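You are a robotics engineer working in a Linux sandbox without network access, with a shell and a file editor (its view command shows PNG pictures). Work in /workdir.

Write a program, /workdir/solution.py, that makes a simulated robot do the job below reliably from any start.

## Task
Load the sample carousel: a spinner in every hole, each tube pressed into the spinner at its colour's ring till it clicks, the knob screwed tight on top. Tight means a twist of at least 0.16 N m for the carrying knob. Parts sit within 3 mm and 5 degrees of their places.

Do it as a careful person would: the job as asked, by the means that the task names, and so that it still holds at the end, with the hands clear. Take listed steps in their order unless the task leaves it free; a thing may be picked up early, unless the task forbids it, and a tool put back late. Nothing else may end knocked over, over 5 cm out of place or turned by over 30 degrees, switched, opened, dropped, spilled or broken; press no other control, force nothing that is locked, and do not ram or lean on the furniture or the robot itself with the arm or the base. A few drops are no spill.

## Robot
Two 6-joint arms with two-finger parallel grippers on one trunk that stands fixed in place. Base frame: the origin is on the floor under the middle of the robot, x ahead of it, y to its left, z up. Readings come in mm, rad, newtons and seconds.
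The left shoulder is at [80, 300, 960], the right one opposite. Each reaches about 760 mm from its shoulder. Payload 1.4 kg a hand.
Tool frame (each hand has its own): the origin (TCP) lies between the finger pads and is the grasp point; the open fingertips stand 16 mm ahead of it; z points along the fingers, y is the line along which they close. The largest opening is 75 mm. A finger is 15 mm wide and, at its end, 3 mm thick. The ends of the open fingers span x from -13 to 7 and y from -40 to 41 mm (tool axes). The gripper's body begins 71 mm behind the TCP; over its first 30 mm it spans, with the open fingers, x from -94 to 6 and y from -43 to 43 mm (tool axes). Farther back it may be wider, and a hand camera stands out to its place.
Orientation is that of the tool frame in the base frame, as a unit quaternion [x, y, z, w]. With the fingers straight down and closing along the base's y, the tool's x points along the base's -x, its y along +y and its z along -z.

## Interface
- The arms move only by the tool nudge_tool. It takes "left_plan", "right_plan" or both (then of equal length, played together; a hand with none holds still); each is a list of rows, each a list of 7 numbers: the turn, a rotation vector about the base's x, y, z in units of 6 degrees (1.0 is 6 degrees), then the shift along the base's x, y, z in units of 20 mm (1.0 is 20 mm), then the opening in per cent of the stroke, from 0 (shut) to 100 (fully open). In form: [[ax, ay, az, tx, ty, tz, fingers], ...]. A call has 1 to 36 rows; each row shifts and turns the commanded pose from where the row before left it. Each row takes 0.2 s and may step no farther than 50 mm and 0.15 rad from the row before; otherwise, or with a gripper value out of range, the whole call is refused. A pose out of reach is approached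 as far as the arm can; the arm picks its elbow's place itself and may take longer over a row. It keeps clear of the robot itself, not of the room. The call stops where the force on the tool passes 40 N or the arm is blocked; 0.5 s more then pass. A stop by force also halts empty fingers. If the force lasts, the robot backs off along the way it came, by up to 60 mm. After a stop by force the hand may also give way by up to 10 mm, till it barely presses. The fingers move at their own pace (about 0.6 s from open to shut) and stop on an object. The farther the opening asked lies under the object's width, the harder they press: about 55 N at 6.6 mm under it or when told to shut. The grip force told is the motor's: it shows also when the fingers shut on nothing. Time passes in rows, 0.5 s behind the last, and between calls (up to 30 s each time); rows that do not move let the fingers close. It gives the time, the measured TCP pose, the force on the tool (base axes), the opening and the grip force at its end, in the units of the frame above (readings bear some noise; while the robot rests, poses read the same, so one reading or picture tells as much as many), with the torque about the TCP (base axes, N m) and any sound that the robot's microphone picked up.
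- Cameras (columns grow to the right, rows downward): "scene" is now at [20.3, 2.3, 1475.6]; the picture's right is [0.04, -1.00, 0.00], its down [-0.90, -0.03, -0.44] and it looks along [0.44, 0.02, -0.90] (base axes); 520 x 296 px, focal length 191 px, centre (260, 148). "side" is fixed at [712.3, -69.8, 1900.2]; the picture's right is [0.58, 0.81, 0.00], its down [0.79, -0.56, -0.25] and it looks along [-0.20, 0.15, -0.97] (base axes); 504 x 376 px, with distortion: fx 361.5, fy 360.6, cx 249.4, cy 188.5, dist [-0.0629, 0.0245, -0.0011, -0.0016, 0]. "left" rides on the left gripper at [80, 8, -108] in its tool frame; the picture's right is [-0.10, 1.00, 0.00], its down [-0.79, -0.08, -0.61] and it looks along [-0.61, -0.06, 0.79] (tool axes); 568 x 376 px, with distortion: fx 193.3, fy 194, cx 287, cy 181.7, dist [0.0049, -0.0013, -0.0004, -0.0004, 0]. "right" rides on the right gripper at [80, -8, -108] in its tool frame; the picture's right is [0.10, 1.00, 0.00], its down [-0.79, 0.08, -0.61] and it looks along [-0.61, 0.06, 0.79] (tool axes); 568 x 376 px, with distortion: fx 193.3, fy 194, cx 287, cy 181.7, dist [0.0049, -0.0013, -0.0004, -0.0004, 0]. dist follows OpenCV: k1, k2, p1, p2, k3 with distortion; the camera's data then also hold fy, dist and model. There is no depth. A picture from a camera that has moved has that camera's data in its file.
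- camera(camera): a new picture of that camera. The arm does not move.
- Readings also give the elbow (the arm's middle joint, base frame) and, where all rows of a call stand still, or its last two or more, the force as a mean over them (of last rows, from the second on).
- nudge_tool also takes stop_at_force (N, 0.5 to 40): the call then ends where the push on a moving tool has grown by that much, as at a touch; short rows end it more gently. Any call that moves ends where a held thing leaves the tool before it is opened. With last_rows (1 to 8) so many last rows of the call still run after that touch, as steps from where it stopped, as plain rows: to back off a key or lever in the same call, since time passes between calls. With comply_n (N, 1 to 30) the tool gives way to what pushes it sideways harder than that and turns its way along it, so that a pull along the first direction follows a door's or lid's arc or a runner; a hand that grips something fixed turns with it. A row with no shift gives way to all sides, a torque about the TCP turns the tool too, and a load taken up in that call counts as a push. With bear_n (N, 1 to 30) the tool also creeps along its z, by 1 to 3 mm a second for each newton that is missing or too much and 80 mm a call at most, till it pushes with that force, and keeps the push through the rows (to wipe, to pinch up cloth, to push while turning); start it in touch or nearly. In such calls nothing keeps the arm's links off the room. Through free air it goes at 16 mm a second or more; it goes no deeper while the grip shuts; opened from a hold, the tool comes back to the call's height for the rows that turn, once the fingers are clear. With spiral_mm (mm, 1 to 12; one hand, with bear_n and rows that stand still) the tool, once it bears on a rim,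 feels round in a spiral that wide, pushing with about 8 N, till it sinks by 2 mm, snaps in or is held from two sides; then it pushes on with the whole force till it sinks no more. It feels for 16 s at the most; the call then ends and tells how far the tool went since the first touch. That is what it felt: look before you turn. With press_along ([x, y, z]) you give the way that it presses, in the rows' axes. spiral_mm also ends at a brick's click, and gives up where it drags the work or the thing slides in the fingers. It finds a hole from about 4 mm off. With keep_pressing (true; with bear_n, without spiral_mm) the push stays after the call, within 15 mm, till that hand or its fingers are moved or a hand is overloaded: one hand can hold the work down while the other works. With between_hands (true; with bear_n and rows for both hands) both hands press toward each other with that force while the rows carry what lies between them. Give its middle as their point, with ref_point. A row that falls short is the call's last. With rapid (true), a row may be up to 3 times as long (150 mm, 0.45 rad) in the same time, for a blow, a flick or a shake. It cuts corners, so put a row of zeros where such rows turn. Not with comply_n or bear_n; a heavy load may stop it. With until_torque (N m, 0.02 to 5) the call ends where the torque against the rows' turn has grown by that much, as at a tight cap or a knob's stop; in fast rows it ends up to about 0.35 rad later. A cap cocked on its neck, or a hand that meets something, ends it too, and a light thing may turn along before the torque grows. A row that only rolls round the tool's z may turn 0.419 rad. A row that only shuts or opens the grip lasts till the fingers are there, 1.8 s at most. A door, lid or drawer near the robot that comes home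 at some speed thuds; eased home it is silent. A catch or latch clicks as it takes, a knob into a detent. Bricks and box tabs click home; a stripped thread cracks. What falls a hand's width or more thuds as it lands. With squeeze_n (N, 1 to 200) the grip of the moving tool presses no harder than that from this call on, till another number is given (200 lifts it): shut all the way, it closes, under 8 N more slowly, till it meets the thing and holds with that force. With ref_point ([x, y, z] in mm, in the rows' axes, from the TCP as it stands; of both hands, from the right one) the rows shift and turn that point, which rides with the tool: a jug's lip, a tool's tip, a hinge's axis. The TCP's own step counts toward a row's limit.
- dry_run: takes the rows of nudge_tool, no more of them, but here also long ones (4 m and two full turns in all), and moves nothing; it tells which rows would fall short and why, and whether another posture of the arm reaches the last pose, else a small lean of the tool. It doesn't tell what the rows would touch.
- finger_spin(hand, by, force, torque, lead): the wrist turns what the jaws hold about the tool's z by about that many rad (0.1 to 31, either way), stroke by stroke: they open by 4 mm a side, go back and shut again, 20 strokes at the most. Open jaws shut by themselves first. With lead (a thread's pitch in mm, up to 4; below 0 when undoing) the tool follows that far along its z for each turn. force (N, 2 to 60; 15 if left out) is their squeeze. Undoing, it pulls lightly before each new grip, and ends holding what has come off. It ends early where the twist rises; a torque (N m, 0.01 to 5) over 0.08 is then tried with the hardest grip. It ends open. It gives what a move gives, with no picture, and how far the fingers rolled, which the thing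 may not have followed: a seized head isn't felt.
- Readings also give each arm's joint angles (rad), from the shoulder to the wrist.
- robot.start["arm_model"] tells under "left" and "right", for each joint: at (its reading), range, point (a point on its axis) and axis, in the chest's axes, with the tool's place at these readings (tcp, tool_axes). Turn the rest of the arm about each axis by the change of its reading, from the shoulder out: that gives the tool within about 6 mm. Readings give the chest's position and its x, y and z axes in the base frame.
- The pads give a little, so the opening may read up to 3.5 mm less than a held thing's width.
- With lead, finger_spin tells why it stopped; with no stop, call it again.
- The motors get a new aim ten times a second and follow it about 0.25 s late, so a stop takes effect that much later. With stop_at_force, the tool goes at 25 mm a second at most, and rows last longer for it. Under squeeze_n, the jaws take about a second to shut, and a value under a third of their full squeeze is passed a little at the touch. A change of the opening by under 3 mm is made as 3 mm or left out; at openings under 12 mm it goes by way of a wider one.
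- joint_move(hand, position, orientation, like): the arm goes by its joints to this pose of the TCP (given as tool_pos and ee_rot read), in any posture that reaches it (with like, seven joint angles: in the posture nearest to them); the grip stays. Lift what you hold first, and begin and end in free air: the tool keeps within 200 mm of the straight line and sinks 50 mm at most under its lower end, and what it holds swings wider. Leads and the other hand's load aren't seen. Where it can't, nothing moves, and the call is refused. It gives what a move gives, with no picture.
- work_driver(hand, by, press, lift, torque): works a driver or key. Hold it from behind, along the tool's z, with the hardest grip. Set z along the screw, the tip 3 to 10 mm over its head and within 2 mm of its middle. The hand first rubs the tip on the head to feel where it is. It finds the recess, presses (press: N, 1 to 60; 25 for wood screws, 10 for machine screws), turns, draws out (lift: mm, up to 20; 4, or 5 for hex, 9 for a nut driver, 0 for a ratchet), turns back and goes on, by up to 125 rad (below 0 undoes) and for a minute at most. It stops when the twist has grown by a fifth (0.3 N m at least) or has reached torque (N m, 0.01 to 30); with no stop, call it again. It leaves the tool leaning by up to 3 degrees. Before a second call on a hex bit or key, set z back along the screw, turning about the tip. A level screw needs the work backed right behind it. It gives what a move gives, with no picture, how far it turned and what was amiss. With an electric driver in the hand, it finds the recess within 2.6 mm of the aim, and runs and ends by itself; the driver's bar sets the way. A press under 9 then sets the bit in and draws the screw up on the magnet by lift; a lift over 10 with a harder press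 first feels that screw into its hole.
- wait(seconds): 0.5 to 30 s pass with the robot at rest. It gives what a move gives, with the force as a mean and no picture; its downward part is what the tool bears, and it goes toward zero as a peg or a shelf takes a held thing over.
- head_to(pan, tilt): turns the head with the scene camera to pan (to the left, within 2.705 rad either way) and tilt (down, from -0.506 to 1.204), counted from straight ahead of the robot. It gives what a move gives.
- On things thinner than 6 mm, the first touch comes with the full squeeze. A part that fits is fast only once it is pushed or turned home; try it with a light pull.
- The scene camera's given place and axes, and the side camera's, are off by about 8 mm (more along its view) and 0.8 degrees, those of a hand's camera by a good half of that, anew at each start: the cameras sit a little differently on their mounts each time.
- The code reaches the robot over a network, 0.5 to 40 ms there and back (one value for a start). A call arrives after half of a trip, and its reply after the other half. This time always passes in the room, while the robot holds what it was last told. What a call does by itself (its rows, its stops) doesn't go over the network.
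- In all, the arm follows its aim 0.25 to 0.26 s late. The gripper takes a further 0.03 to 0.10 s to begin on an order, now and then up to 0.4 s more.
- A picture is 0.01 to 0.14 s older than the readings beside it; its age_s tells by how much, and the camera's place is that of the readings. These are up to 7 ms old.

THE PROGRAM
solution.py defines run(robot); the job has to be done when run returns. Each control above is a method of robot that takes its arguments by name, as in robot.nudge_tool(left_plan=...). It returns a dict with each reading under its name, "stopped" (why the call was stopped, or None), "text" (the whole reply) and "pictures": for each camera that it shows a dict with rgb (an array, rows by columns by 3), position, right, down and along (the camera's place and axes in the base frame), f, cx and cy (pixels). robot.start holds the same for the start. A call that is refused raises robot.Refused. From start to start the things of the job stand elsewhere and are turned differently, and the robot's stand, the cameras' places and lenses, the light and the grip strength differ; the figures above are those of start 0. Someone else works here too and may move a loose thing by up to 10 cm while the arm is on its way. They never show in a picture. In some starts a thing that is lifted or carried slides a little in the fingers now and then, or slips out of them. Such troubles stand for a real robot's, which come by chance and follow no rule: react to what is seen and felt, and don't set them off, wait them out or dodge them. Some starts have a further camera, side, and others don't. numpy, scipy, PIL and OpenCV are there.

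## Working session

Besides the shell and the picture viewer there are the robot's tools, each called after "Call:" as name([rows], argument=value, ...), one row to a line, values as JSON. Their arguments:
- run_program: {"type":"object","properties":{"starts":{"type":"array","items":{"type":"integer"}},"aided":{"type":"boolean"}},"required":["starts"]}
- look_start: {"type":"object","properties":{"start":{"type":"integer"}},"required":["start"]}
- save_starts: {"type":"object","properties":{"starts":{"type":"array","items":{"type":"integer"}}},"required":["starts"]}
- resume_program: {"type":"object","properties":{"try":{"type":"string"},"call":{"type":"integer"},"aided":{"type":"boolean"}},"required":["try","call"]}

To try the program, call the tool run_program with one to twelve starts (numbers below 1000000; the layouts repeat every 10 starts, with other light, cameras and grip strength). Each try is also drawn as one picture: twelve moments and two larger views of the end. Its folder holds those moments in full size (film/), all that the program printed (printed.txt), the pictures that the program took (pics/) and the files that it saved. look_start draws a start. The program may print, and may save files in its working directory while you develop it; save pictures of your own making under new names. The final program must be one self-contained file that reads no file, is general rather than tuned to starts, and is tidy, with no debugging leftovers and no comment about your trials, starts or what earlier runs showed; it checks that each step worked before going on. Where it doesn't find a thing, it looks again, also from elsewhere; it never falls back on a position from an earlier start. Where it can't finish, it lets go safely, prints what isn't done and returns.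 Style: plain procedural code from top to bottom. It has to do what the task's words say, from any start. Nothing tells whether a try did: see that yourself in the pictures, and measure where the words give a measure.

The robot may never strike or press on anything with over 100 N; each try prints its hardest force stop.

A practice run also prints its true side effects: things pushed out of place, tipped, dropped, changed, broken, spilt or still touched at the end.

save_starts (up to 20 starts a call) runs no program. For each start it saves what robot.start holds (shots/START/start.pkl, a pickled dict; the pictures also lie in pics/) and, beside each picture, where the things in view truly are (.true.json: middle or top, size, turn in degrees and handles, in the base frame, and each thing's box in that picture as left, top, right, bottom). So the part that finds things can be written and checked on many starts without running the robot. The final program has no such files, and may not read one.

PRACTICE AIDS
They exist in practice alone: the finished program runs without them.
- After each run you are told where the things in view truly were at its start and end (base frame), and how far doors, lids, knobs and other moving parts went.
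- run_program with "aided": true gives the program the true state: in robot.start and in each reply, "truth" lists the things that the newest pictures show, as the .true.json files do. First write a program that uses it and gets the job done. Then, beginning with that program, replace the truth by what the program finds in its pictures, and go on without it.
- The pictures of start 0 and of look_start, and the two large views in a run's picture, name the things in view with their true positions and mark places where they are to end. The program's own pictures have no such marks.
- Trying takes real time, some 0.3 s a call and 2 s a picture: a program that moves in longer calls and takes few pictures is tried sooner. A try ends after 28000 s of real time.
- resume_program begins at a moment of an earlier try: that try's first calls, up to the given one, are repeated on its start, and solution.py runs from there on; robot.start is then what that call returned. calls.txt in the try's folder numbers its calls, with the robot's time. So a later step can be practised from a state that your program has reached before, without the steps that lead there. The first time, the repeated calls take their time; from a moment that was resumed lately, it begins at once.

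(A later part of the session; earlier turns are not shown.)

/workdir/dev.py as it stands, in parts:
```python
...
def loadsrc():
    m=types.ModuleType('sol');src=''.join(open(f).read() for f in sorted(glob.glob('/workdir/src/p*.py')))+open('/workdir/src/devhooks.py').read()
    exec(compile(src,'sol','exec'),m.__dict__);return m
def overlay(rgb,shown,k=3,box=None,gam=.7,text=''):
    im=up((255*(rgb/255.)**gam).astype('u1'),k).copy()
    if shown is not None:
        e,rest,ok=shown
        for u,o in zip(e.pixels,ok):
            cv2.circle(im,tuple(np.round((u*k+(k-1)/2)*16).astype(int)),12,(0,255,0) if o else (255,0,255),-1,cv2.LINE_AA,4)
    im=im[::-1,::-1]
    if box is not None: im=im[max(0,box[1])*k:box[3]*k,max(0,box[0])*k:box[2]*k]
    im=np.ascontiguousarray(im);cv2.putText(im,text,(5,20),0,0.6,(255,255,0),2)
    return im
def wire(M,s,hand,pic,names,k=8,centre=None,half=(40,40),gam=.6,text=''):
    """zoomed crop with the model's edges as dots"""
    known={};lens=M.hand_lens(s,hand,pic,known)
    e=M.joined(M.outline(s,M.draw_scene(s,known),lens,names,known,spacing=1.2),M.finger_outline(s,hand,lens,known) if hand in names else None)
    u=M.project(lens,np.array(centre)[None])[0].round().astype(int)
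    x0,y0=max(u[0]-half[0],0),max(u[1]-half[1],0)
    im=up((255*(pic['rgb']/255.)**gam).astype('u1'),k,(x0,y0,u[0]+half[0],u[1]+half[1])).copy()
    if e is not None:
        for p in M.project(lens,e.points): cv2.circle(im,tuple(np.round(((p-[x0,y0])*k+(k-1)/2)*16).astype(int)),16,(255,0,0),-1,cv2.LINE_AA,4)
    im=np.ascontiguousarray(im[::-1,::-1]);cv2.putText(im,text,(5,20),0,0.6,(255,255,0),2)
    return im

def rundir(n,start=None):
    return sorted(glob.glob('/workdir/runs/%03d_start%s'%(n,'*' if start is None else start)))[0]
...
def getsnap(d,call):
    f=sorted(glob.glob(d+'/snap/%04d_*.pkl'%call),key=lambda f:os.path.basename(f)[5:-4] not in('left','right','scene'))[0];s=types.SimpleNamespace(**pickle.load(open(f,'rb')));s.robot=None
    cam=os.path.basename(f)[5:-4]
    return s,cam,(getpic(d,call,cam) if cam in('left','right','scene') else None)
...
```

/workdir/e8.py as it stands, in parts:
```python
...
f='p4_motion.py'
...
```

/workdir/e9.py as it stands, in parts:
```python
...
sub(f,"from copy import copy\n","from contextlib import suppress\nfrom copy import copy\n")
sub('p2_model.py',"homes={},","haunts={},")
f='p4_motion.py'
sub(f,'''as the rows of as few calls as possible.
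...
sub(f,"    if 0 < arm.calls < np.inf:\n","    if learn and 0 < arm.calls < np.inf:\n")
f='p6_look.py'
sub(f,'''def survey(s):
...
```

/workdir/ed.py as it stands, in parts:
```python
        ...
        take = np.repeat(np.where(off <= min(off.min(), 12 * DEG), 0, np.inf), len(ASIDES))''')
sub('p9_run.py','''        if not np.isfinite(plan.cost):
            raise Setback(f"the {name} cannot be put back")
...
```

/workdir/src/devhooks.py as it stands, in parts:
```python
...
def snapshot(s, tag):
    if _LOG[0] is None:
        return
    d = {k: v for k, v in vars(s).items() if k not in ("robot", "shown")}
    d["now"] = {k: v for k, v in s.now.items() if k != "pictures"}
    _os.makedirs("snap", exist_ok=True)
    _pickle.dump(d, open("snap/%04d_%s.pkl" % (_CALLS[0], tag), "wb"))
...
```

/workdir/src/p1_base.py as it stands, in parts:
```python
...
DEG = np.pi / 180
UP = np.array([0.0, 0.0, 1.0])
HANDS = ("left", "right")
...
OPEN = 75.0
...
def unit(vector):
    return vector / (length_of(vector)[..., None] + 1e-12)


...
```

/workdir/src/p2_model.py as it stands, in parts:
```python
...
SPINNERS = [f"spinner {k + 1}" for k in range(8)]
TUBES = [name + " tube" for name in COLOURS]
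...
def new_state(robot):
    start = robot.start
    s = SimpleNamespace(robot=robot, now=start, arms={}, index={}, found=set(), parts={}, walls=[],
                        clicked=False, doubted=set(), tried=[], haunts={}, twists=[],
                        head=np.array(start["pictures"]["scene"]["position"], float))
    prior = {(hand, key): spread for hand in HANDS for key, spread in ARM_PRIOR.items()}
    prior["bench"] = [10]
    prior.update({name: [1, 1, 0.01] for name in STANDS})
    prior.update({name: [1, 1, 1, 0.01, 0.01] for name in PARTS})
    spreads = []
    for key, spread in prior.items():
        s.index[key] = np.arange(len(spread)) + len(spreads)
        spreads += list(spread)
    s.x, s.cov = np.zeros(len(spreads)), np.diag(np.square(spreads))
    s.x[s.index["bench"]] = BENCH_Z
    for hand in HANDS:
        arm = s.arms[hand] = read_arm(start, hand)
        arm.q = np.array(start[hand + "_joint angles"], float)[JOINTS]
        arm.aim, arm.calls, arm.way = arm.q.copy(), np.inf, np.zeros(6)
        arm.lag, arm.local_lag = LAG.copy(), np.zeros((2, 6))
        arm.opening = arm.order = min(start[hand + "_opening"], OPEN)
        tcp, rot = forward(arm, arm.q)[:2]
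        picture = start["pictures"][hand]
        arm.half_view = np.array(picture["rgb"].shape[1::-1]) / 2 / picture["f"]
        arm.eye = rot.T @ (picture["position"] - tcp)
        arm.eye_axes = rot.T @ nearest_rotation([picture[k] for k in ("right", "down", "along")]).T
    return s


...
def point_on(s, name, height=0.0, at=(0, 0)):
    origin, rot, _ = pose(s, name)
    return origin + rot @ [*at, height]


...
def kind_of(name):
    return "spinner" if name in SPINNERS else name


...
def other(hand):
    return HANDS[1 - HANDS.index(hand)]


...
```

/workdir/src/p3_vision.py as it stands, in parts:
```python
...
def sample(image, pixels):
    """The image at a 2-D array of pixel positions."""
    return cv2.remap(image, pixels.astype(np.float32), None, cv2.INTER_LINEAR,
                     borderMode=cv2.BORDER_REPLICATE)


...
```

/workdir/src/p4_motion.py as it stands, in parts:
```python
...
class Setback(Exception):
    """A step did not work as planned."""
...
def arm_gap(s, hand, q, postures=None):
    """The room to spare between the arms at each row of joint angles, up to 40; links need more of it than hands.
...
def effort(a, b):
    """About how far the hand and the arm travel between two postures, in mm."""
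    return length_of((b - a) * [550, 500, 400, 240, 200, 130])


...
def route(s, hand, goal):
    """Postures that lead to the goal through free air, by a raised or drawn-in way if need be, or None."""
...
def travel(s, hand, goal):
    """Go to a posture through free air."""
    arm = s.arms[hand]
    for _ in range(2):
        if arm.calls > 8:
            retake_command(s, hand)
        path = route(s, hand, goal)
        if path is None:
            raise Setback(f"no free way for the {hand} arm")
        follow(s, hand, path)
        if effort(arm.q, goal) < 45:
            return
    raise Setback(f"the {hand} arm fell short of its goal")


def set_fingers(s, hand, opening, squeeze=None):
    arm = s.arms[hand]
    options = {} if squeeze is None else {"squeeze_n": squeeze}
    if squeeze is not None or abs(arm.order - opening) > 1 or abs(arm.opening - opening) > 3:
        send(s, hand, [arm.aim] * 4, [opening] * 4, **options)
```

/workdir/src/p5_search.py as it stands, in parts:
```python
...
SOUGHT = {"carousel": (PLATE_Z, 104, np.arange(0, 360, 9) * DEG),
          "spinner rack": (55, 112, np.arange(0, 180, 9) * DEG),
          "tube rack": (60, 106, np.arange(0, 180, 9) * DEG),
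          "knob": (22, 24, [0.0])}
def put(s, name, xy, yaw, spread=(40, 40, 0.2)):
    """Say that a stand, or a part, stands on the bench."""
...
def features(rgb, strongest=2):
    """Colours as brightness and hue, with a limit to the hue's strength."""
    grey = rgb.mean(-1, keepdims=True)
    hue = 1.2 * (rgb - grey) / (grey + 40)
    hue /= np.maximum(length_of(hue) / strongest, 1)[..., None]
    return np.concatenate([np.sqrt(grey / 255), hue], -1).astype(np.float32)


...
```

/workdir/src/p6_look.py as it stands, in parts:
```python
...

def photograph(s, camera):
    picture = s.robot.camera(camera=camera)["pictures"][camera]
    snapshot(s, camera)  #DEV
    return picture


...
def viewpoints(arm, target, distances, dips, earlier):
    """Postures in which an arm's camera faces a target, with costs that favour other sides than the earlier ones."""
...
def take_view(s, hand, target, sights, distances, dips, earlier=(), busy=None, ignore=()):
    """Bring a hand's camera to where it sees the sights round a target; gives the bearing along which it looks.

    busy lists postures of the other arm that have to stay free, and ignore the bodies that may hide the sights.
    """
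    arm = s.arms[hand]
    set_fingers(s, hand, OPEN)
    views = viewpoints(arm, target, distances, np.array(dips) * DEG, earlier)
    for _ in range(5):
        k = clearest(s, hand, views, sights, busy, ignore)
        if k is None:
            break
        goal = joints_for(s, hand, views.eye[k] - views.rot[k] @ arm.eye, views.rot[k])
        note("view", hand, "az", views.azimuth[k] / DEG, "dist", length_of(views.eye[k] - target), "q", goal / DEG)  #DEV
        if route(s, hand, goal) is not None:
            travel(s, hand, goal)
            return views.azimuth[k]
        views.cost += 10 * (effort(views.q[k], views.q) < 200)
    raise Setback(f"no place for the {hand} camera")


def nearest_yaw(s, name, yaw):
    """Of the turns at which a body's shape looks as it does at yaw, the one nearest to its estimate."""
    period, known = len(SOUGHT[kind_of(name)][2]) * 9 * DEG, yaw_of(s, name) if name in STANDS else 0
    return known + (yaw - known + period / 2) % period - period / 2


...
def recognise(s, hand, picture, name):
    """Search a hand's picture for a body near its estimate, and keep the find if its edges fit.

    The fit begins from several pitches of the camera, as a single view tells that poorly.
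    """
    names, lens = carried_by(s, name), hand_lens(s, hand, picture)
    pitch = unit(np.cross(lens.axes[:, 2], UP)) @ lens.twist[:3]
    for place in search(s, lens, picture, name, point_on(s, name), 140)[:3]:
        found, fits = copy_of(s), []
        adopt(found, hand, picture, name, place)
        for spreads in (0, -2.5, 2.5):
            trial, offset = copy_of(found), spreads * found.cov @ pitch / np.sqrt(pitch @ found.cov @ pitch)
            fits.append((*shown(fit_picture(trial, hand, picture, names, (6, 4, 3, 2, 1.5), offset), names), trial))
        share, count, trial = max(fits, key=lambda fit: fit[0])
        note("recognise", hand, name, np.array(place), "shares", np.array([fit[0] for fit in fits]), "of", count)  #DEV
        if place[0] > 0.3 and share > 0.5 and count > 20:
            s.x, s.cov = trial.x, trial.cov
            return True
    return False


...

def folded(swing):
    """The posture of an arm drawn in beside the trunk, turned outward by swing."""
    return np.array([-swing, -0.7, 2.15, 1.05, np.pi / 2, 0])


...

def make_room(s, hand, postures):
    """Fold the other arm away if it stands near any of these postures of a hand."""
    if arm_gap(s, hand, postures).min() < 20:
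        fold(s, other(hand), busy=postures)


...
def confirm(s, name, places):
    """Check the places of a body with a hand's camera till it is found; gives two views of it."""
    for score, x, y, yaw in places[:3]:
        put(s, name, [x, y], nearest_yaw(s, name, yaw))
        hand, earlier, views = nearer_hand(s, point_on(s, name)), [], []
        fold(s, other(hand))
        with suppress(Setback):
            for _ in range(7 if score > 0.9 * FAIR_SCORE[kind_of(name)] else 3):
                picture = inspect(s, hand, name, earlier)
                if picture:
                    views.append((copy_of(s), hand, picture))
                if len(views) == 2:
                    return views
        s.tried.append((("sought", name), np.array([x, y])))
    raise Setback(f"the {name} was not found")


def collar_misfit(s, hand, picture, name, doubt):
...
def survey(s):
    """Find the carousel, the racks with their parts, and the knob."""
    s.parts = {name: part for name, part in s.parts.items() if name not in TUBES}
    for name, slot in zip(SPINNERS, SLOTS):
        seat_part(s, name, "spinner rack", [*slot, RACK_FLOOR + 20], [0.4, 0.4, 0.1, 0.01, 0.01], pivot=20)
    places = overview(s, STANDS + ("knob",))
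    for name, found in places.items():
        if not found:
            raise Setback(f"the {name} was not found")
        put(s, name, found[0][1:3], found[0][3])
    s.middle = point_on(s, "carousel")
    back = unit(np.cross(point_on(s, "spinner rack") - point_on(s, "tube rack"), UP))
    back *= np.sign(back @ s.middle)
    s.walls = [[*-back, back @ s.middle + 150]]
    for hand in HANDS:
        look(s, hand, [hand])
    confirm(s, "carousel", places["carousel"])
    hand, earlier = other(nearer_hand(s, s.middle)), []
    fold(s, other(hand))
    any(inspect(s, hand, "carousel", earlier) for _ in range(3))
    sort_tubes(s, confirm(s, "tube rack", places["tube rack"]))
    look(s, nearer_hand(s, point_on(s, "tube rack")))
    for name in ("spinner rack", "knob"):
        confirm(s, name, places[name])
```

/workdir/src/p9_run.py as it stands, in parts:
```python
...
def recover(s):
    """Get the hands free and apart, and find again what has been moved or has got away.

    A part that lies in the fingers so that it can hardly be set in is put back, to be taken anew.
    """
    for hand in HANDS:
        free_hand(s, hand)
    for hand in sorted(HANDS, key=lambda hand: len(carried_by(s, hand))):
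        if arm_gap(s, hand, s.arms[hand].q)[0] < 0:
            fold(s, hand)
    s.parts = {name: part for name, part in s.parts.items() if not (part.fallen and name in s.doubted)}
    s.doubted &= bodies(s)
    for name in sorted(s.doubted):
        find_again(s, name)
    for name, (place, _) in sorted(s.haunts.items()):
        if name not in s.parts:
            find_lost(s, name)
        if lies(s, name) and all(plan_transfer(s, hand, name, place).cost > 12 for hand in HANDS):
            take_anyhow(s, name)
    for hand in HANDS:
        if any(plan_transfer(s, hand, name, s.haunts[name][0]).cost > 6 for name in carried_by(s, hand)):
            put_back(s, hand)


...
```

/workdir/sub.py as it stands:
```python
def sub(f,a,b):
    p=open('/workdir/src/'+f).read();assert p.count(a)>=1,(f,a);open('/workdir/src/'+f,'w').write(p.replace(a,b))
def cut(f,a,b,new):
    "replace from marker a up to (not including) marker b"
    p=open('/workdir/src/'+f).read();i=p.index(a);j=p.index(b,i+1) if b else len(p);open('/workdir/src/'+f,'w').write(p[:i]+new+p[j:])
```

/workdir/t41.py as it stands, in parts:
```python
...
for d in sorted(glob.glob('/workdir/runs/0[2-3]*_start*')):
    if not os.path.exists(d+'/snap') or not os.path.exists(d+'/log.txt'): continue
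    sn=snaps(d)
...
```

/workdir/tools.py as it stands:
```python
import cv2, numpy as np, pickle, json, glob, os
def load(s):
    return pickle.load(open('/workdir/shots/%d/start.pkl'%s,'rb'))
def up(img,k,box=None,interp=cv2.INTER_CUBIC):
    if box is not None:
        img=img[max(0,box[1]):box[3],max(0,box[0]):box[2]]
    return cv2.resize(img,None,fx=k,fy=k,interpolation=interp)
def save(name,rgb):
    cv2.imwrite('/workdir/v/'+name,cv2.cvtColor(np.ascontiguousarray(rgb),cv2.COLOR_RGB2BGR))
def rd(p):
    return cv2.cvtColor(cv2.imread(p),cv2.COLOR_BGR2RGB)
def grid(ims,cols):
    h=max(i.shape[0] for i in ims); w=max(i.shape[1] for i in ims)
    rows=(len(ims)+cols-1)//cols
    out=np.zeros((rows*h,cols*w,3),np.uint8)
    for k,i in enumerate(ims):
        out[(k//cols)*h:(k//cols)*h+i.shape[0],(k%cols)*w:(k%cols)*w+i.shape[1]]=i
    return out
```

```bash
cd /workdir && cp -r src src_bak8 && cat > /tmp/e1.py <<'EOF'
from sub import *
sub('p6_look.py','''def photograph(s, camera):
    picture = s.robot.camera(camera=camera)["pictures"][camera]
    snapshot(s, camera)  #DEV
    return picture
''','''ROOM_TINT = np.array([0.95, 1.0, 0.965], np.float32)


def balanced(picture):
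    """A picture rid of its camera's colour cast; most of what it shows is nearly grey."""
    rgb = picture["rgb"].astype(np.float32)
    tint = np.median((rgb + 1) / (rgb[..., 1:2] + 1), axis=(0, 1))
    return {**picture, "rgb": rgb * ROOM_TINT / tint}


def photograph(s, camera):
    picture = s.robot.camera(camera=camera)["pictures"][camera]
    snapshot(s, camera)  #DEV
    return balanced(picture)
''')
sub('p6_look.py','''        if place[0] > 0.3 and share > 0.5 and count > 20:''','''        if share > (0.5 if place[0] > 0.3 else 0.7) and count > 20:''')
sub('p6_look.py','''    busy lists postures of the other arm that have to stay free, and ignore the bodies that may hide the sights.
    """
    arm = s.arms[hand]
    set_fingers(s, hand, OPEN)
    views = viewpoints(arm, target, distances, np.array(dips) * DEG, earlier)
''','''    busy lists postures of the other arm that have to stay free, and ignore the bodies that may hide the sights.
    Places beyond the racks are shunned, as furniture may stand there.
    """
    arm = s.arms[hand]
    set_fingers(s, hand, OPEN)
    views = viewpoints(arm, target, distances, np.array(dips) * DEG, earlier)
    for outward, limit in s.flanks:
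        views.cost += np.maximum(views.eye @ outward - limit, 0) / 15
''')
cut('p6_look.py','def folded(swing):','def make_room(','''def folded(s, hand, swing=0.0, busy=()):
    """The posture of an arm drawn in beside the trunk and turned outward by swing.

    It is turned as much farther as the other arm needs, now and in its busy postures.
    """
    goals = np.array([[-swing - more, -0.7, 2.15, 1.05, np.pi / 2, 0] for more in (0, 0.4, 0.8, 1.2, 1.6)])
    return goals[np.argmax(np.minimum(arm_gap(s, hand, goals, [s.arms[other(hand)].q, *busy]), 25))]


def fold(s, hand, swing=0.0, busy=()):
    goal = folded(s, hand, swing, busy)
    if effort(s.arms[hand].q, goal) > 30:
        travel(s, hand, goal)


def fold_both(s, swing=0.0):
    """Fold both arms, beginning with one that has a free way."""
    for hand in sorted(HANDS, key=lambda hand: route(s, hand, folded(s, hand, swing)) is None):
        fold(s, hand, swing)


''')
sub('p6_look.py','''        for hand in HANDS:
            fold(s, hand, swing)
        turn_head''','''        fold_both(s, swing)
        turn_head''')
sub('p6_look.py','''        s.tried.append((("sought", name), np.array([x, y])))
    raise Setback(f"the {name} was not found")
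''','''        s.tried.append((("sought", name), np.array([x, y])))
        put(s, name, places[0][1:3], nearest_yaw(s, name, places[0][3]))
    raise Setback(f"the {name} was not found")
''')
sub('p6_look.py','''    s.parts = {name: part for name, part in s.parts.items() if name not in TUBES}
    for name, slot in zip(SPINNERS''','''    s.parts, s.walls = {name: part for name, part in s.parts.items() if name not in TUBES}, []
    for name, slot in zip(SPINNERS''')
sub('p6_look.py','''    back = unit(np.cross(point_on(s, "spinner rack") - point_on(s, "tube rack"), UP))
    back *= np.sign(back @ s.middle)
    s.walls = [[*-back, back @ s.middle + 150]]
''','''    a, b = point_on(s, "spinner rack"), point_on(s, "tube rack")
    back = unit(np.cross(a - b, UP))
    back *= np.sign(back @ s.middle)
    s.walls = [[*-back, back @ s.middle + 150]]
    s.flanks = [(unit(a - b), unit(a - b) @ a + 130), (unit(b - a), unit(b - a) @ b + 130)]
''')
sub('p2_model.py','''found=set(), parts={}, walls=[],
                        clicked=False, doubted=set(),''','''found=set(), parts={}, walls=[], flanks=[],
                        clicked=False, barred=False, doubted=set(),''')
sub('p4_motion.py','''        if path is None:
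            raise Setback(f"no free way''','''        if path is None:
            s.barred = True
            raise Setback(f"no free way''')
sub('p9_run.py','''            fold(s, hand)
    s.parts = {name''','''            fold(s, hand)
    if s.barred:
        with suppress(Setback):
            fold_both(s)
        s.barred = False
    s.parts = {name''')
EOF
PYTHONPATH=. python /tmp/e1.py; grep -n "folded(\|astype(np.float32)" src/*.py | cut -c1-170; sed -n 2,12p src/p2_model.py >/dev/null; grep -n "def getpic" -A5 dev.py; cat mock.py | head -70
```

```text
src/p3_vision.py:49:    return cv2.remap(image, pixels.astype(np.float32), None, cv2.INTER_LINEAR,
src/p3_vision.py:301:    image = cv2.GaussianBlur(picture["rgb"].astype(np.float32), (0, 0), 0.6)
src/p3_vision.py:365:    evidence = band_evidence(sample(picture["rgb"].astype(np.float32), pixels), step) * visible[:, None]
src/p4_motion.py:85:    centres = centres.astype(np.float32)
src/p5_search.py:44:        drawn = cv2.GaussianBlur(colour.reshape(patch.shape).astype(np.float32), (0, 0), blur)
src/p5_search.py:45:        mask = cv2.dilate(np.isfinite(depth).reshape(patch.shape[:2]).astype(np.float32),
src/p5_search.py:59:    return np.concatenate([np.sqrt(grey / 255), hue], -1).astype(np.float32)
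src/p5_search.py:78:    image, yaws = picture["rgb"].astype(np.float32), SOUGHT[kind_of(name)][2]
src/p6_look.py:10:    rgb = picture["rgb"].astype(np.float32)
src/p6_look.py:215:def folded(s, hand, swing=0.0, busy=()):
src/p6_look.py:225:    goal = folded(s, hand, swing, busy)
src/p6_look.py:232:    for hand in sorted(HANDS, key=lambda hand: route(s, hand, folded(s, hand, swing)) is None):
src/p6_look.py:314:    seen = features(sample(picture["rgb"].astype(np.float32), pixels[None])[0])
src/p8m_fallen.py:61:              features(cv2.GaussianBlur(picture["rgb"].astype(np.float32), (0, 0), 0.7)))
31:def getpic(d,call,cam):
32-    S=[c for c,t in snaps(d) if t==cam];F=sorted((f for f in glob.glob(d+'/pics/*_%s.json'%cam) if not os.path.basename(f).startswith('000')),key=lambda f:int(os.path.basename(f).split('_')[0]))
33-    f=F[S.index(call)-len(S)]
34-    j=json.load(open(f));j['rgb']=rd(f[:-4]+'png');return j
35-def snaps(d): return [(int(os.path.basename(f)[:4]),os.path.basename(f)[5:-4]) for f in sorted(glob.glob(d+'/snap/*.pkl'))]
36-def getsnap(d,call):
"offline logic test: ideal vision, backlash-type friction"
from t5 import *
import os
class Mock:
    class Refused(Exception): pass
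    def __init__(m,s):
        m.s=s; m.start=s.now; m.q={h:s.arms[h].q.copy() for h in M.HANDS}; m.cmd={h:M.forward(s.arms[h],s.arms[h].q)[:2] for h in M.HANDS}
        m.open={h:75. for h in M.HANDS}; m.n=0; m.rows=0; m.turned=0; m.grip={h:None for h in M.HANDS}; m.mingap=99
    def reply(m,**k):
        m.n+=1;o=dict(text='',stopped=None,**k)
        for h in M.HANDS:
            o[h+'_joint angles']=np.insert(m.q[h],2,0); o[h+'_opening']=m.open[h]; o[h+'_grip_force']=0; o[h+'_ft_force']=[0,0,0]
            o[h+'_wrist_torque']=[0,0,0.4*(m.turned>5*6.28)]
        return o
    def joint_move(m,hand,position,like,orientation):
        m.cmd[hand]=M.forward(m.s.arms[hand],np.delete(like,2))[:2]; return m.reply()
    def nudge_tool(m,left_plan=None,right_plan=None,**k):
        h='left' if left_plan else 'right';s=m.s;arm=s.arms[h];rows=np.array(left_plan or right_plan);m.rows+=len(rows)
        assert len(rows)<=36 and M.length_of(rows[:,3:6]).max()<=2.5 and M.length_of(rows[:,:3]).max()*6*M.DEG<=.15
        tcp,rot=m.cmd[h];extra={}
        for r in rows:
            tcp=tcp+20*r[3:6];rot=M.turn(r[:3]*6*M.DEG)@rot
            c=M.inverse(arm,tcp,rot)
            if M.length_of(M.forward(arm,c)[0]-tcp)>3: print('OUT OF REACH',h,tcp)
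            m.cmd[h]=tcp,rot;lag=M.lag_at(types.SimpleNamespace(**{**vars(arm),'lag':M.LAG,'local_lag':0}),m.q[h])
            q=np.clip(m.q[h],c-lag[1],c-lag[0]);g=m.grip[h]
            if g and g in M.TUBES and s.parts[g].on in M.SPINNERS: extra['heard']='snap'
            elif g=='knob' and s.parts[g].on=='carousel':
                d=-M.wrap(M.bearing(M.forward(arm,q)[1][:,2])-M.bearing(M.forward(arm,m.q[h])[1][:,2]));m.turned+=d;m.q[h]=q
                s.x[s.index['knob'][2]]=max(-7.7,-m.turned/6.28*1.6)
            else: m.q[h]=q
            want=r[6]*.75
            if want<1 and m.grip[h]: pass
            elif want<1:
                p=M.true_tool(s,h,m.q[h])[0];near=[(99,None)]
                for n in s.parts:
                    o,ax,_=M.pose(s,n);z=(p-o)@ax[:,2]
                    if 0<z<(185 if n in M.TUBES else 78): near.append((M.length_of(p-o-z*ax[:,2]),n))
                d,n=min(near);m.grip[h]=n if d<8 else None;m.open[h]=M.grip_of(n).width if d<8 else 0
            else: m.open[h]=want;m.grip[h]=None
        return m.reply(**extra)
    def head_to(m,**k): return m.reply()
M.photograph=lambda s,c:(setattr(s.robot,'n',s.robot.n+1),None)[1]
M.fit_picture=lambda s,h,p,names,*a:{n:(.8,60) for n in names}
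M.fit_glass=lambda *a:100
def scene(k,dx=0,dy=0):
    s=mk(k);s.robot=Mock(s);s.x[s.index['carousel'][:2]]+=[dx,dy]
    c=M.point_on(s,'carousel');s.middle=c
    back=M.unit(np.cross(M.point_on(s,'spinner rack')-M.point_on(s,'tube rack'),M.UP));back*=np.sign(back@c)
    s.walls.append([*-back,back@c+150])
    M.put(s,'knob',{0:(416,97),1:(438,95),3:(402,132),6:(456,-12),8:(423,30),9:(267,285)}.get(k,(c-175*back)[:2]),0)
    for h,arm in s.arms.items(): M.follow(s,h,M.between(arm.q,arm.q-[0,.4,0,0,0,0],25)); M.fold(s,h)
    return s
if __name__=='__main__':
    M.Logged=lambda r:r; M.survey=M.lift_hands=lambda s:None
    for a in sys.argv[1:]:
        t=time.time();s=scene(*map(int,a.split(',')));M.new_state=(lambda f:lambda r:s if r is s.robot else f(r))(M.new_state)
        M.run(s.robot);print(a,'calls',s.robot.n,'rows',s.robot.rows,'%.0fs'%(time.time()-t),flush=True)
```

```bash
cd /workdir && sed -i 's/picture\["rgb"\]\.astype(np\.float32)/picture["rgb"]/' src/p3_vision.py src/p5_search.py src/p8m_fallen.py && python - <<'EOF'
import sys; sys.path.insert(0,'.')
from sub import *
sub('p6_look.py','''features(sample(picture["rgb"].astype(np.float32), pixels[None])[0])''','''features(sample(picture["rgb"], pixels[None])[0])''')
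sub('p5_search.py','''    image, yaws = picture["rgb"], SOUGHT[kind_of(name)][2]
    places = []
''','''    image, yaws, places = picture["rgb"], SOUGHT[kind_of(name)][2], []
''')
t=open('dev.py').read()
t=t.replace("j['rgb']=rd(f[:-4]+'png');return j","rgb=rd(f[:-4]+'png').astype(np.float32);j['raw']=rgb;j['rgb']=rgb*np.float32([.95,1,.965])/np.median((rgb+1)/(rgb[...,1:2]+1),axis=(0,1));return j")
t=t.replace("im=up((255*(rgb/255.)**gam)","im=up((255*np.clip(rgb/255.,0,1)**gam)").replace("up((255*(pic['rgb']/255.)**gam)","up((255*np.clip(pic['rgb']/255.,0,1)**gam)")
t=t.replace("s.robot=None\n","s.robot=None;s.flanks=getattr(s,'flanks',[]);s.barred=False\n")
open('dev.py','w').write(t)
EOF
cat > t43.py <<'EOF'
# replay recognise() on raw and balanced pictures
from dev import *
import re
M=loadsrc()
def replay(d,only=None):
    calls={}
    for l in open(d+'/log.txt'):
        m=re.match(r'\[(\d+) \d+s\] recognise (\w+) ([a-z ]+?) \[',l)
        if m and int(m[1])<45: calls.setdefault(int(m[1]),(m[2],m[3]))
    for call,(hand,name) in calls.items():
        if only and name!=only: continue
        out=[]
        for key in('raw','rgb'):
            s,cam,pic=getsnap(d,call);pic['rgb']=pic[key];L=[]
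            M.note=lambda *a:L.append(a)
            ok=M.recognise(s,hand,pic,name)
            a=L[-1] if ok else L[0]
            out.append('%s %.2f yaw %.2f share %.2f n%d'%('ok ' if ok else 'NO ',a[3][0],a[3][3],a[5].max(),len(L)))
        print(os.path.basename(d),call,hand[0],name[:8],' | '.join(out),flush=True)
for a in sys.argv[1:]:
    r,st=a.split(',')[:2];replay(rundir(int(r),st),*a.split(',')[2:])
EOF
python t43.py 31,104 31,98,"tube rack" 31,99,"tube rack" 31,100,"tube rack" 31,101,"tube rack" 31,107 31,111,"tube rack" 30,97,"tube rack"  30,89,"tube rack" 30,83,"tube rack"
```

```text
031_start104 14 l carousel ok  0.76 yaw 2.72 share 0.91 n1 | ok  0.72 yaw 2.72 share 0.91 n1
031_start104 16 l carousel ok  0.84 yaw 2.67 share 0.79 n1 | ok  0.81 yaw 2.67 share 0.79 n1
031_start104 19 r carousel ok  0.39 yaw 2.67 share 0.85 n1 | ok  0.67 yaw 2.72 share 0.86 n1
031_start104 21 r tube rac ok  0.13 yaw 1.57 share 0.82 n1 | ok  0.67 yaw 1.62 share 0.89 n1
031_start104 23 r tube rac NO  0.07 yaw 1.88 share 0.19 n3 | ok  0.57 yaw 1.62 share 0.88 n1
031_start104 25 r tube rac ok  0.13 yaw 1.62 share 0.81 n1 | ok  0.70 yaw 1.62 share 0.91 n1
031_start104 27 r tube rac NO  0.11 yaw 1.68 share 0.28 n3 | ok  0.60 yaw 1.62 share 0.77 n1
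031_start104 29 r tube rac NO  0.11 yaw 1.41 share 0.20 n2 | ok  0.61 yaw 1.62 share 0.70 n1
031_start104 31 r tube rac NO  0.08 yaw 1.47 share 0.30 n1 | ok  0.64 yaw 1.62 share 0.81 n1
031_start104 36 l tube rac NO  0.42 yaw 1.94 share 0.09 n3 | NO  0.38 yaw 1.94 share 0.09 n3
031_start104 38 l tube rac NO  0.36 yaw 1.94 share 0.16 n3 | NO  0.34 yaw 1.94 share 0.16 n3
031_start104 40 l tube rac NO  0.45 yaw 1.94 share 0.32 n3 | NO  0.41 yaw 1.94 share 0.34 n3
031_start104 43 r tube rac NO  0.10 yaw 1.47 share 0.19 n2 | NO  0.18 yaw 2.04 share 0.02 n3
031_start98 21 r tube rac ok  0.65 yaw 2.09 share 0.88 n1 | ok  0.66 yaw 2.09 share 0.87 n1
031_start98 23 r tube rac ok  0.57 yaw 2.15 share 0.91 n1 | ok  0.59 yaw 2.15 share 0.91 n1
031_start99 30 l tube rac ok  0.58 yaw 1.94 share 0.84 n1 | ok  0.62 yaw 1.94 share 0.85 n1
031_start99 32 l tube rac ok  0.71 yaw 1.99 share 0.93 n1 | ok  0.74 yaw 1.94 share 0.93 n1
031_start100 21 r tube rac ok  0.60 yaw 1.83 share 0.89 n1 | ok  0.62 yaw 1.83 share 0.89 n1
031_start100 23 r tube rac ok  0.44 yaw 1.88 share 0.76 n1 | ok  0.47 yaw 1.88 share 0.76 n1
031_start101 21 r tube rac ok  0.65 yaw 1.68 share 0.90 n1 | ok  0.72 yaw 1.62 share 0.90 n1
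031_start101 23 r tube rac ok  0.46 yaw 1.73 share 0.80 n1 | ok  0.48 yaw 1.73 share 0.79 n1
031_start107 14 l carousel ok  0.75 yaw 2.78 share 0.93 n1 | ok  0.76 yaw 2.78 share 0.93 n1
031_start107 16 l carousel ok  0.81 yaw 2.78 share 0.89 n1 | ok  0.80 yaw 2.78 share 0.89 n1
031_start107 19 r carousel NO  0.49 yaw 2.83 share 0.15 n3 | NO  0.48 yaw 2.83 share 0.15 n3
031_start107 21 r carousel ok  0.74 yaw 2.88 share 0.87 n1 | ok  0.72 yaw 2.83 share 0.87 n1
031_start107 23 r tube rac ok  0.59 yaw 2.20 share 0.67 n1 | ok  0.59 yaw 2.20 share 0.66 n1
031_start107 25 r tube rac ok  0.61 yaw 2.20 share 0.85 n1 | ok  0.62 yaw 2.20 share 0.85 n1
031_start107 29 l spinner  ok  0.84 yaw 1.47 share 0.75 n1 | ok  0.88 yaw 1.47 share 0.75 n1
031_start107 31 l spinner  ok  0.79 yaw 1.47 share 0.71 n1 | ok  0.81 yaw 1.47 share 0.72 n1
031_start107 34 r knob ok  0.88 yaw 0.00 share 0.97 n1 | ok  0.85 yaw 0.00 share 0.97 n1
031_start107 36 r knob ok  0.90 yaw 0.00 share 0.80 n1 | ok  0.87 yaw 0.00 share 0.80 n1
031_start111 22 r tube rac ok  0.62 yaw 1.68 share 0.77 n1 | ok  0.62 yaw 1.68 share 0.76 n1
031_start111 24 r tube rac ok  0.58 yaw 1.68 share 0.70 n1 | ok  0.60 yaw 1.68 share 0.70 n1
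030_start97 23 r tube rac ok  0.61 yaw 2.20 share 0.89 n1 | ok  0.68 yaw 2.15 share 0.85 n1
030_start97 25 r tube rac ok  0.38 yaw 2.20 share 0.71 n1 | ok  0.47 yaw 2.20 share 0.73 n1
030_start89 30 l tube rac ok  0.61 yaw 1.94 share 0.87 n1 | ok  0.61 yaw 1.94 share 0.87 n1
030_start89 32 l tube rac ok  0.71 yaw 1.94 share 0.92 n1 | ok  0.71 yaw 1.94 share 0.92 n1
030_start83 21 r tube rac ok  0.60 yaw 1.47 share 0.82 n1 | ok  0.66 yaw 1.47 share 0.82 n1
030_start83 23 r tube rac ok  0.48 yaw 1.47 share 0.64 n1 | ok  0.51 yaw 1.47 share 0.67 n1
```

```bash
cd /workdir && python - <<'EOF'
import glob,cv2,numpy as np,os
np.set_printoptions(precision=2,suppress=True,linewidth=200)
for d in sorted(glob.glob('/workdir/runs/031_start*')):
    o=[]
    for cam in('left','right','scene'):
        T=[]
        for f in sorted(glob.glob(d+'/pics/*_%s.png'%cam))[::3]:
            im=cv2.imread(f)[::3,::3,::-1].astype(np.float32)+1
            T.append(np.log(np.median(im/im[...,1:2],axis=(0,1))[[0,2]]))
        T=np.array(T);o+=[cam[0],T.std(0),np.abs(T-np.median(T,0)).max(0)]
    print(d[-8:],*o)
EOF
cat > t44.py <<'EOF'
from dev import *
M=loadsrc()
for run,st,call in ((31,100,95),(31,103,490)):
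    s,_,_=getsnap(rundir(run,st),call)
    print({h:(s.arms[h].q/M.DEG).round() for h in M.HANDS},[(n,p.on) for n,p in s.parts.items() if p.on in M.HANDS])
    r={h:M.route(s,h,M.folded(s,h)) is not None for h in M.HANDS};print(r)
    for h in sorted(M.HANDS,key=lambda h:not r[h]):
        g=M.folded(s,h);ok=M.route(s,h,g) is not None;print(h,ok,g/M.DEG)
        if ok:s.arms[h].q=g
EOF
python t44.py; grep -B7 -A14 "SETBACK" runs/031_start103/log.txt | cut -c1-150 | grep -v "^  *[~^]"
```

```text
start100 l [0.01 0.01] [0.02 0.03] r [0.   0.01] [0.01 0.03] s [0. 0.] [0. 0.]
start101 l [0.   0.01] [0.03 0.04] r [0.   0.01] [0.01 0.02] s [0. 0.] [0. 0.]
start102 l [0.01 0.01] [0.07 0.06] r [0. 0.] [0.01 0.02] s [0. 0.] [0. 0.]
start103 l [0.   0.01] [0.02 0.03] r [0.   0.01] [0.01 0.02] s [0. 0.] [0. 0.]
start104 l [0.   0.01] [0.01 0.04] r [0.01 0.02] [0.01 0.05] s [0. 0.] [0. 0.]
start106 l [0.01 0.01] [0.03 0.04] r [0. 0.] [0.01 0.01] s [0. 0.] [0. 0.]
start107 l [0.01 0.  ] [0.06 0.02] r [0.   0.01] [0.01 0.03] s [0. 0.] [0. 0.]
start111 l [0.01 0.01] [0.04 0.04] r [0. 0.] [0.01 0.01] s [0. 0.] [0. 0.]
start116 l [0.   0.01] [0.02 0.03] r [0. 0.] [0.01 0.01] s [0. 0.] [0. 0.]
_start98 l [0.   0.01] [0.01 0.03] r [0. 0.] [0.01 0.01] s [0. 0.] [0. 0.]
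_start99 l [0.01 0.01] [0.02 0.02] r [0.   0.01] [0.02 0.05] s [0. 0.] [0. 0.]
{'left': array([ 17.,  57.,  47.,  26.,  56., -27.]), 'right': array([ 67.,  20.,  72.,  54., 144.,  50.])} []
{'left': False, 'right': True}
right True [ -0.   -40.11 123.19  60.16  90.     0.  ]
left True [ -0.   -40.11 123.19  60.16  90.     0.  ]
{'left': array([16., 43., 56., 42., 92.,  6.]), 'right': array([-23., -40., 123.,  60.,  90.,  -0.])} []
{'left': True, 'right': True}
left True [ -0.   -40.11 123.19  60.16  90.     0.  ]
right True [ -0.   -40.11 123.19  60.16  90.     0.  ]
[483 1595s] push 11.50 False [0.11 0.   0.   0.   0.   0.  ] opening 6.60 [-0.31 -1.09  0.  ]
[484 1602s] TEXT nudge_tool None ['heard: snap']
[484 1602s] push 14 True [0.   0.11 0.   0.   0.   0.  ] opening 6.60 [-0.05  0.01 -1.1 ]
[486 1606s] follow left n 4 move [ 0.08  0.33 -7.18  6.84  0.02  0.01] miss [ 0.03 -0.33  0.65 -0.54 -0.02 -0.01] mm [-0.27 -0.32  0.13]
[486 1606s] PLAN purple tube to 5 left cost 1.27 tilt 81.00 depth 123.55
[487 1611s] follow right n 29 move [-12.89 -94.08  85.49  33.29  42.22  17.19] miss [ 0.4   0.11 -0.46  0.23  0.41  0.69] mm [0.3  0.69 1.97]
[489 1615s] follow right n 7 move [-23.32  -0.11   0.46  -0.23  -0.3   -0.69] miss [ 0.23  0.   -0.06 -0.17  0.18 -0.11] mm [ 0.79 -0.16  0.67]
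[490 1617s] SETBACK load_tube (5,) no free way for the left arm 
Traceback (most recent call last):
  File "solution.py", line 2426, in persist
    return step(s, *arguments)
  File "solution.py", line 2452, in load_tube
    load(s, [TUBES[hole]], hole)
  File "solution.py", line 2438, in load
    take(s, plan)
  File "solution.py", line 1765, in take
    come_near(s, hand, name, grip.height, APPROACH, rot, grip.opening)
  File "solution.py", line 1753, in come_near
    go_first(s, hand, pose_at(0))
```

```bash
cd /workdir; for n in 101 106 111 116 98; do echo "== $n"; grep -B9 "SETBACK" runs/031_start$n/log.txt | grep -v " look " | cut -c1-165 | tail -7; done; sed -n 165,210p src/p7_handle.py
```

```text
== 101
[74 207s] follow left n 32 move [  22.02   54.54 -122.54   69.69   -9.29   -3.7 ] miss [ 0.15 -0.51  1.76 -0.82  0.06 -0.08] mm [-0.85 -1.34 -4.44]
[74 207s] hidden 0.00
[74 207s] view right az 60.00 dist 270.00 q [ 12.3   50.86  49.56  37.31  54.63 -32.03]
[75 215s] follow right n 27 move [ 12.82  91.25 -73.74 -22.79 -35.38 -32.43] miss [ 0.02  0.02  0.92 -0.81  0.48  0.4 ] mm [ 0.22 -0.84 -4.96]
[77 219s] line up: miss [-7.77  1.83] gap 29.54 lean 4.23 in hand [-1.14  0.06 -0.26  0.95  0.48]
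[78 222s] follow left n 2 move [ -0.45  -9.34  24.32 -17.95  -0.19   0.36] miss [  0.05  14.84 -38.07  20.18   0.02  -0.19] mm [ 3.9  -2.29 45.01]
[79 223s] SETBACK load_spinner (4,) the left hand met something 
== 106
[570 1875s] follow right n 1 move [ 0.   -0.68  0.73 -0.53 -0.04  0.16] miss [-0.12  0.28  0.07  0.07 -0.07 -0.05] mm [-0.03 -1.2  -3.5 ]
[571 1876s] reach miss [-2.64  0.5  -1.78]
[572 1878s] follow right n 1 move [ 0.1  -0.27 -0.09 -0.08  0.09  0.13] miss [ 0.02  0.09 -0.43 -0.04  0.03  0.16] mm [1.37 0.93 2.16]
[573 1879s] reach miss [3.57 0.07 0.76]
[574 1881s] follow right n 1 move [-0.02 -0.04  0.51  0.11 -0.   -0.35] miss [-0.1   0.04  0.8  -0.11 -0.11 -0.22] mm [-1.95 -1.89 -5.71]
[575 1882s] reach miss [-6.22  0.42 -2.07]
[575 1882s] SETBACK press ('orange tube',) the fingers did not get round the orange tube 
== 111
[155 425s] follow right n 1 move [ 0.47  0.73 -0.6   0.45 -0.22  0.35] miss [-0.19  0.01  0.2   0.35 -0.18 -0.06] mm [ 0.28 -2.54 -2.77]
[156 426s] reach miss [-3.67  3.68 -0.91]
[157 428s] follow right n 1 move [ 0.31 -0.06 -0.26 -0.49  0.34  0.1 ] miss [-0.08  0.12 -0.77  0.31  0.06  0.19] mm [1.98 0.85 3.31]
[158 429s] reach miss [ 5.23  0.39 -0.68]
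[159 432s] follow right n 1 move [ 0.13 -0.12  1.   -0.24 -0.17 -0.39] miss [-0.13  0.06 -0.77 -0.04 -0.06 -0.07] mm [2.96 1.44 5.02]
[160 434s] reach miss [ 5.73 -0.02 -0.62]
[160 434s] SETBACK load_spinner (5,) the fingers did not get round the spinner 5 
== 116
[366 1159s] follow right n 1 move [ 0.18  0.08 -0.17 -0.09 -0.29 -0.12] miss [-0.01  0.43  0.05 -0.19  0.06  0.01] mm [ 0.28 -0.21 -4.87]
[367 1160s] reach miss [-4.83  0.41 -1.27]
[368 1162s] follow right n 1 move [-0.08 -0.55 -0.    0.13 -0.23 -0.02] miss [ 0.03  0.32 -0.17  0.55  0.05  0.02] mm [-0.58  0.01 -4.38]
[369 1164s] reach miss [-4.01 -0.26 -0.88]
[370 1166s] follow right n 1 move [-0.12 -0.42  0.3  -0.57 -0.16  0.01] miss [ 0.   -0.16 -0.53  0.06 -0.18 -0.01] mm [0.75 0.77 5.81]
[371 1168s] reach miss [ 5.42 -0.55  0.27]
[371 1168s] SETBACK press ('white tube',) the fingers did not get round the white tube 
== 98
[877 3065s] piece [-0.02, 0.16, 0.07] F [-3.9, -1.7, -0.3] dragged 0.03 [587.47  66.6 ] open 35.00 short [-0.14 -1.4   1.79] [ 0.16 -0.24  0.07 -0.09  0.08 -0.49]
[879 3070s] STROKE height 4.81 resisted False [] carousel [587.47  66.6  158.29]
[880 3076s] follow left n 16 move [ 28.34  -0.69   0.98  -0.39 136.15 106.55] miss [-0.04 -0.34 -0.06  0.1  -0.08 -0.21] mm [0.01 0.36 3.31]
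[883 3080s] follow left n 1 move [ 0.09  0.33  0.3  -0.03  0.11  0.64] miss [-0.09 -0.21  1.42 -0.09  0.01 -0.36] mm [-2.89  3.48 -5.97]
[884 3082s] follow left n 1 move [ 0.09  0.22 -1.42  0.08 -0.01  0.32] miss [-0.09  0.07 -1.38  0.44  0.01  0.08] mm [ 2.57 -0.95  6.76]
[885 3084s] follow left n 1 move [ 0.09 -0.07  1.35 -0.44 -0.01 -0.18] miss [-0.09 -0.04 -1.35  0.21  0.01  0.07] mm [ 2.97 -1.26  7.94]
[885 3084s] SETBACK tighten_knob () the fingers did not get round the knob 
        key=lambda choice: length_of(point_on(s, choice[0]) - s.arms[choice[1]].points[1]))
    plans = []
    for name, hand in choices:
        plans.append(plan_transfer(s, hand, name, place_for(s, name, hole)))
        if plans[-1].cost < 1.2:
            break
    plan = min(plans, key=lambda plan: plan.cost)
    note("PLAN", plan.name, "to", hole, plan.hand, "cost", plan.cost, "tilt", plan.tilt / DEG, "depth", plan.depth)  #DEV
    if not np.isfinite(plan.cost):
        raise Setback(f"no hand can bring the {kind_of(plan.name)} to its place")
    return plan


# ---------------------------------------------------------------- taking a part

def hold(s, hand, name, height):
    """Say that a part, where it is now, lies between a hand's pads."""
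    tcp, rot = true_tool(s, hand)[:2]
    origin, axes, _ = pose(s, name)
    axis = unit(axes[:, 2] @ rot * [1, 0, 1])
    seat_part(s, name, hand, (origin + height * axes[:, 2] - tcp) @ rot * [1, 0, 1], [0.8, 0.3, 0.6, 0.01, 0.015],
              pivot=height, axes=np.column_stack([np.cross([0, 1, 0], axis), [0, 1, 0], axis]))
    s.doubted.discard(name)


def holds(s, hand, name):
    return -5 < s.arms[hand].opening - grip_of(name).width < 3


def check_grip(s, hand, name):
    if not holds(s, hand, name):
        raise Setback(f"the {name} is not between the fingers")


def reach_round(s, hand, name, height, rot, tolerance):
    """Bring the open fingers, from close by, round a part at a height on it."""
    for _ in range(4):
        glide(s, hand, grip_point(s, name, height), rot, step=9)
        expect(s, hand, name)
        miss = grip_point(s, name, height) - true_tool(s, hand)[0]
        note("reach miss", miss @ rot)  #DEV
        if length_of(miss) < tolerance:
            return
        tolerance += 0.7
    raise Setback(f"the fingers did not get round the {name}")
```

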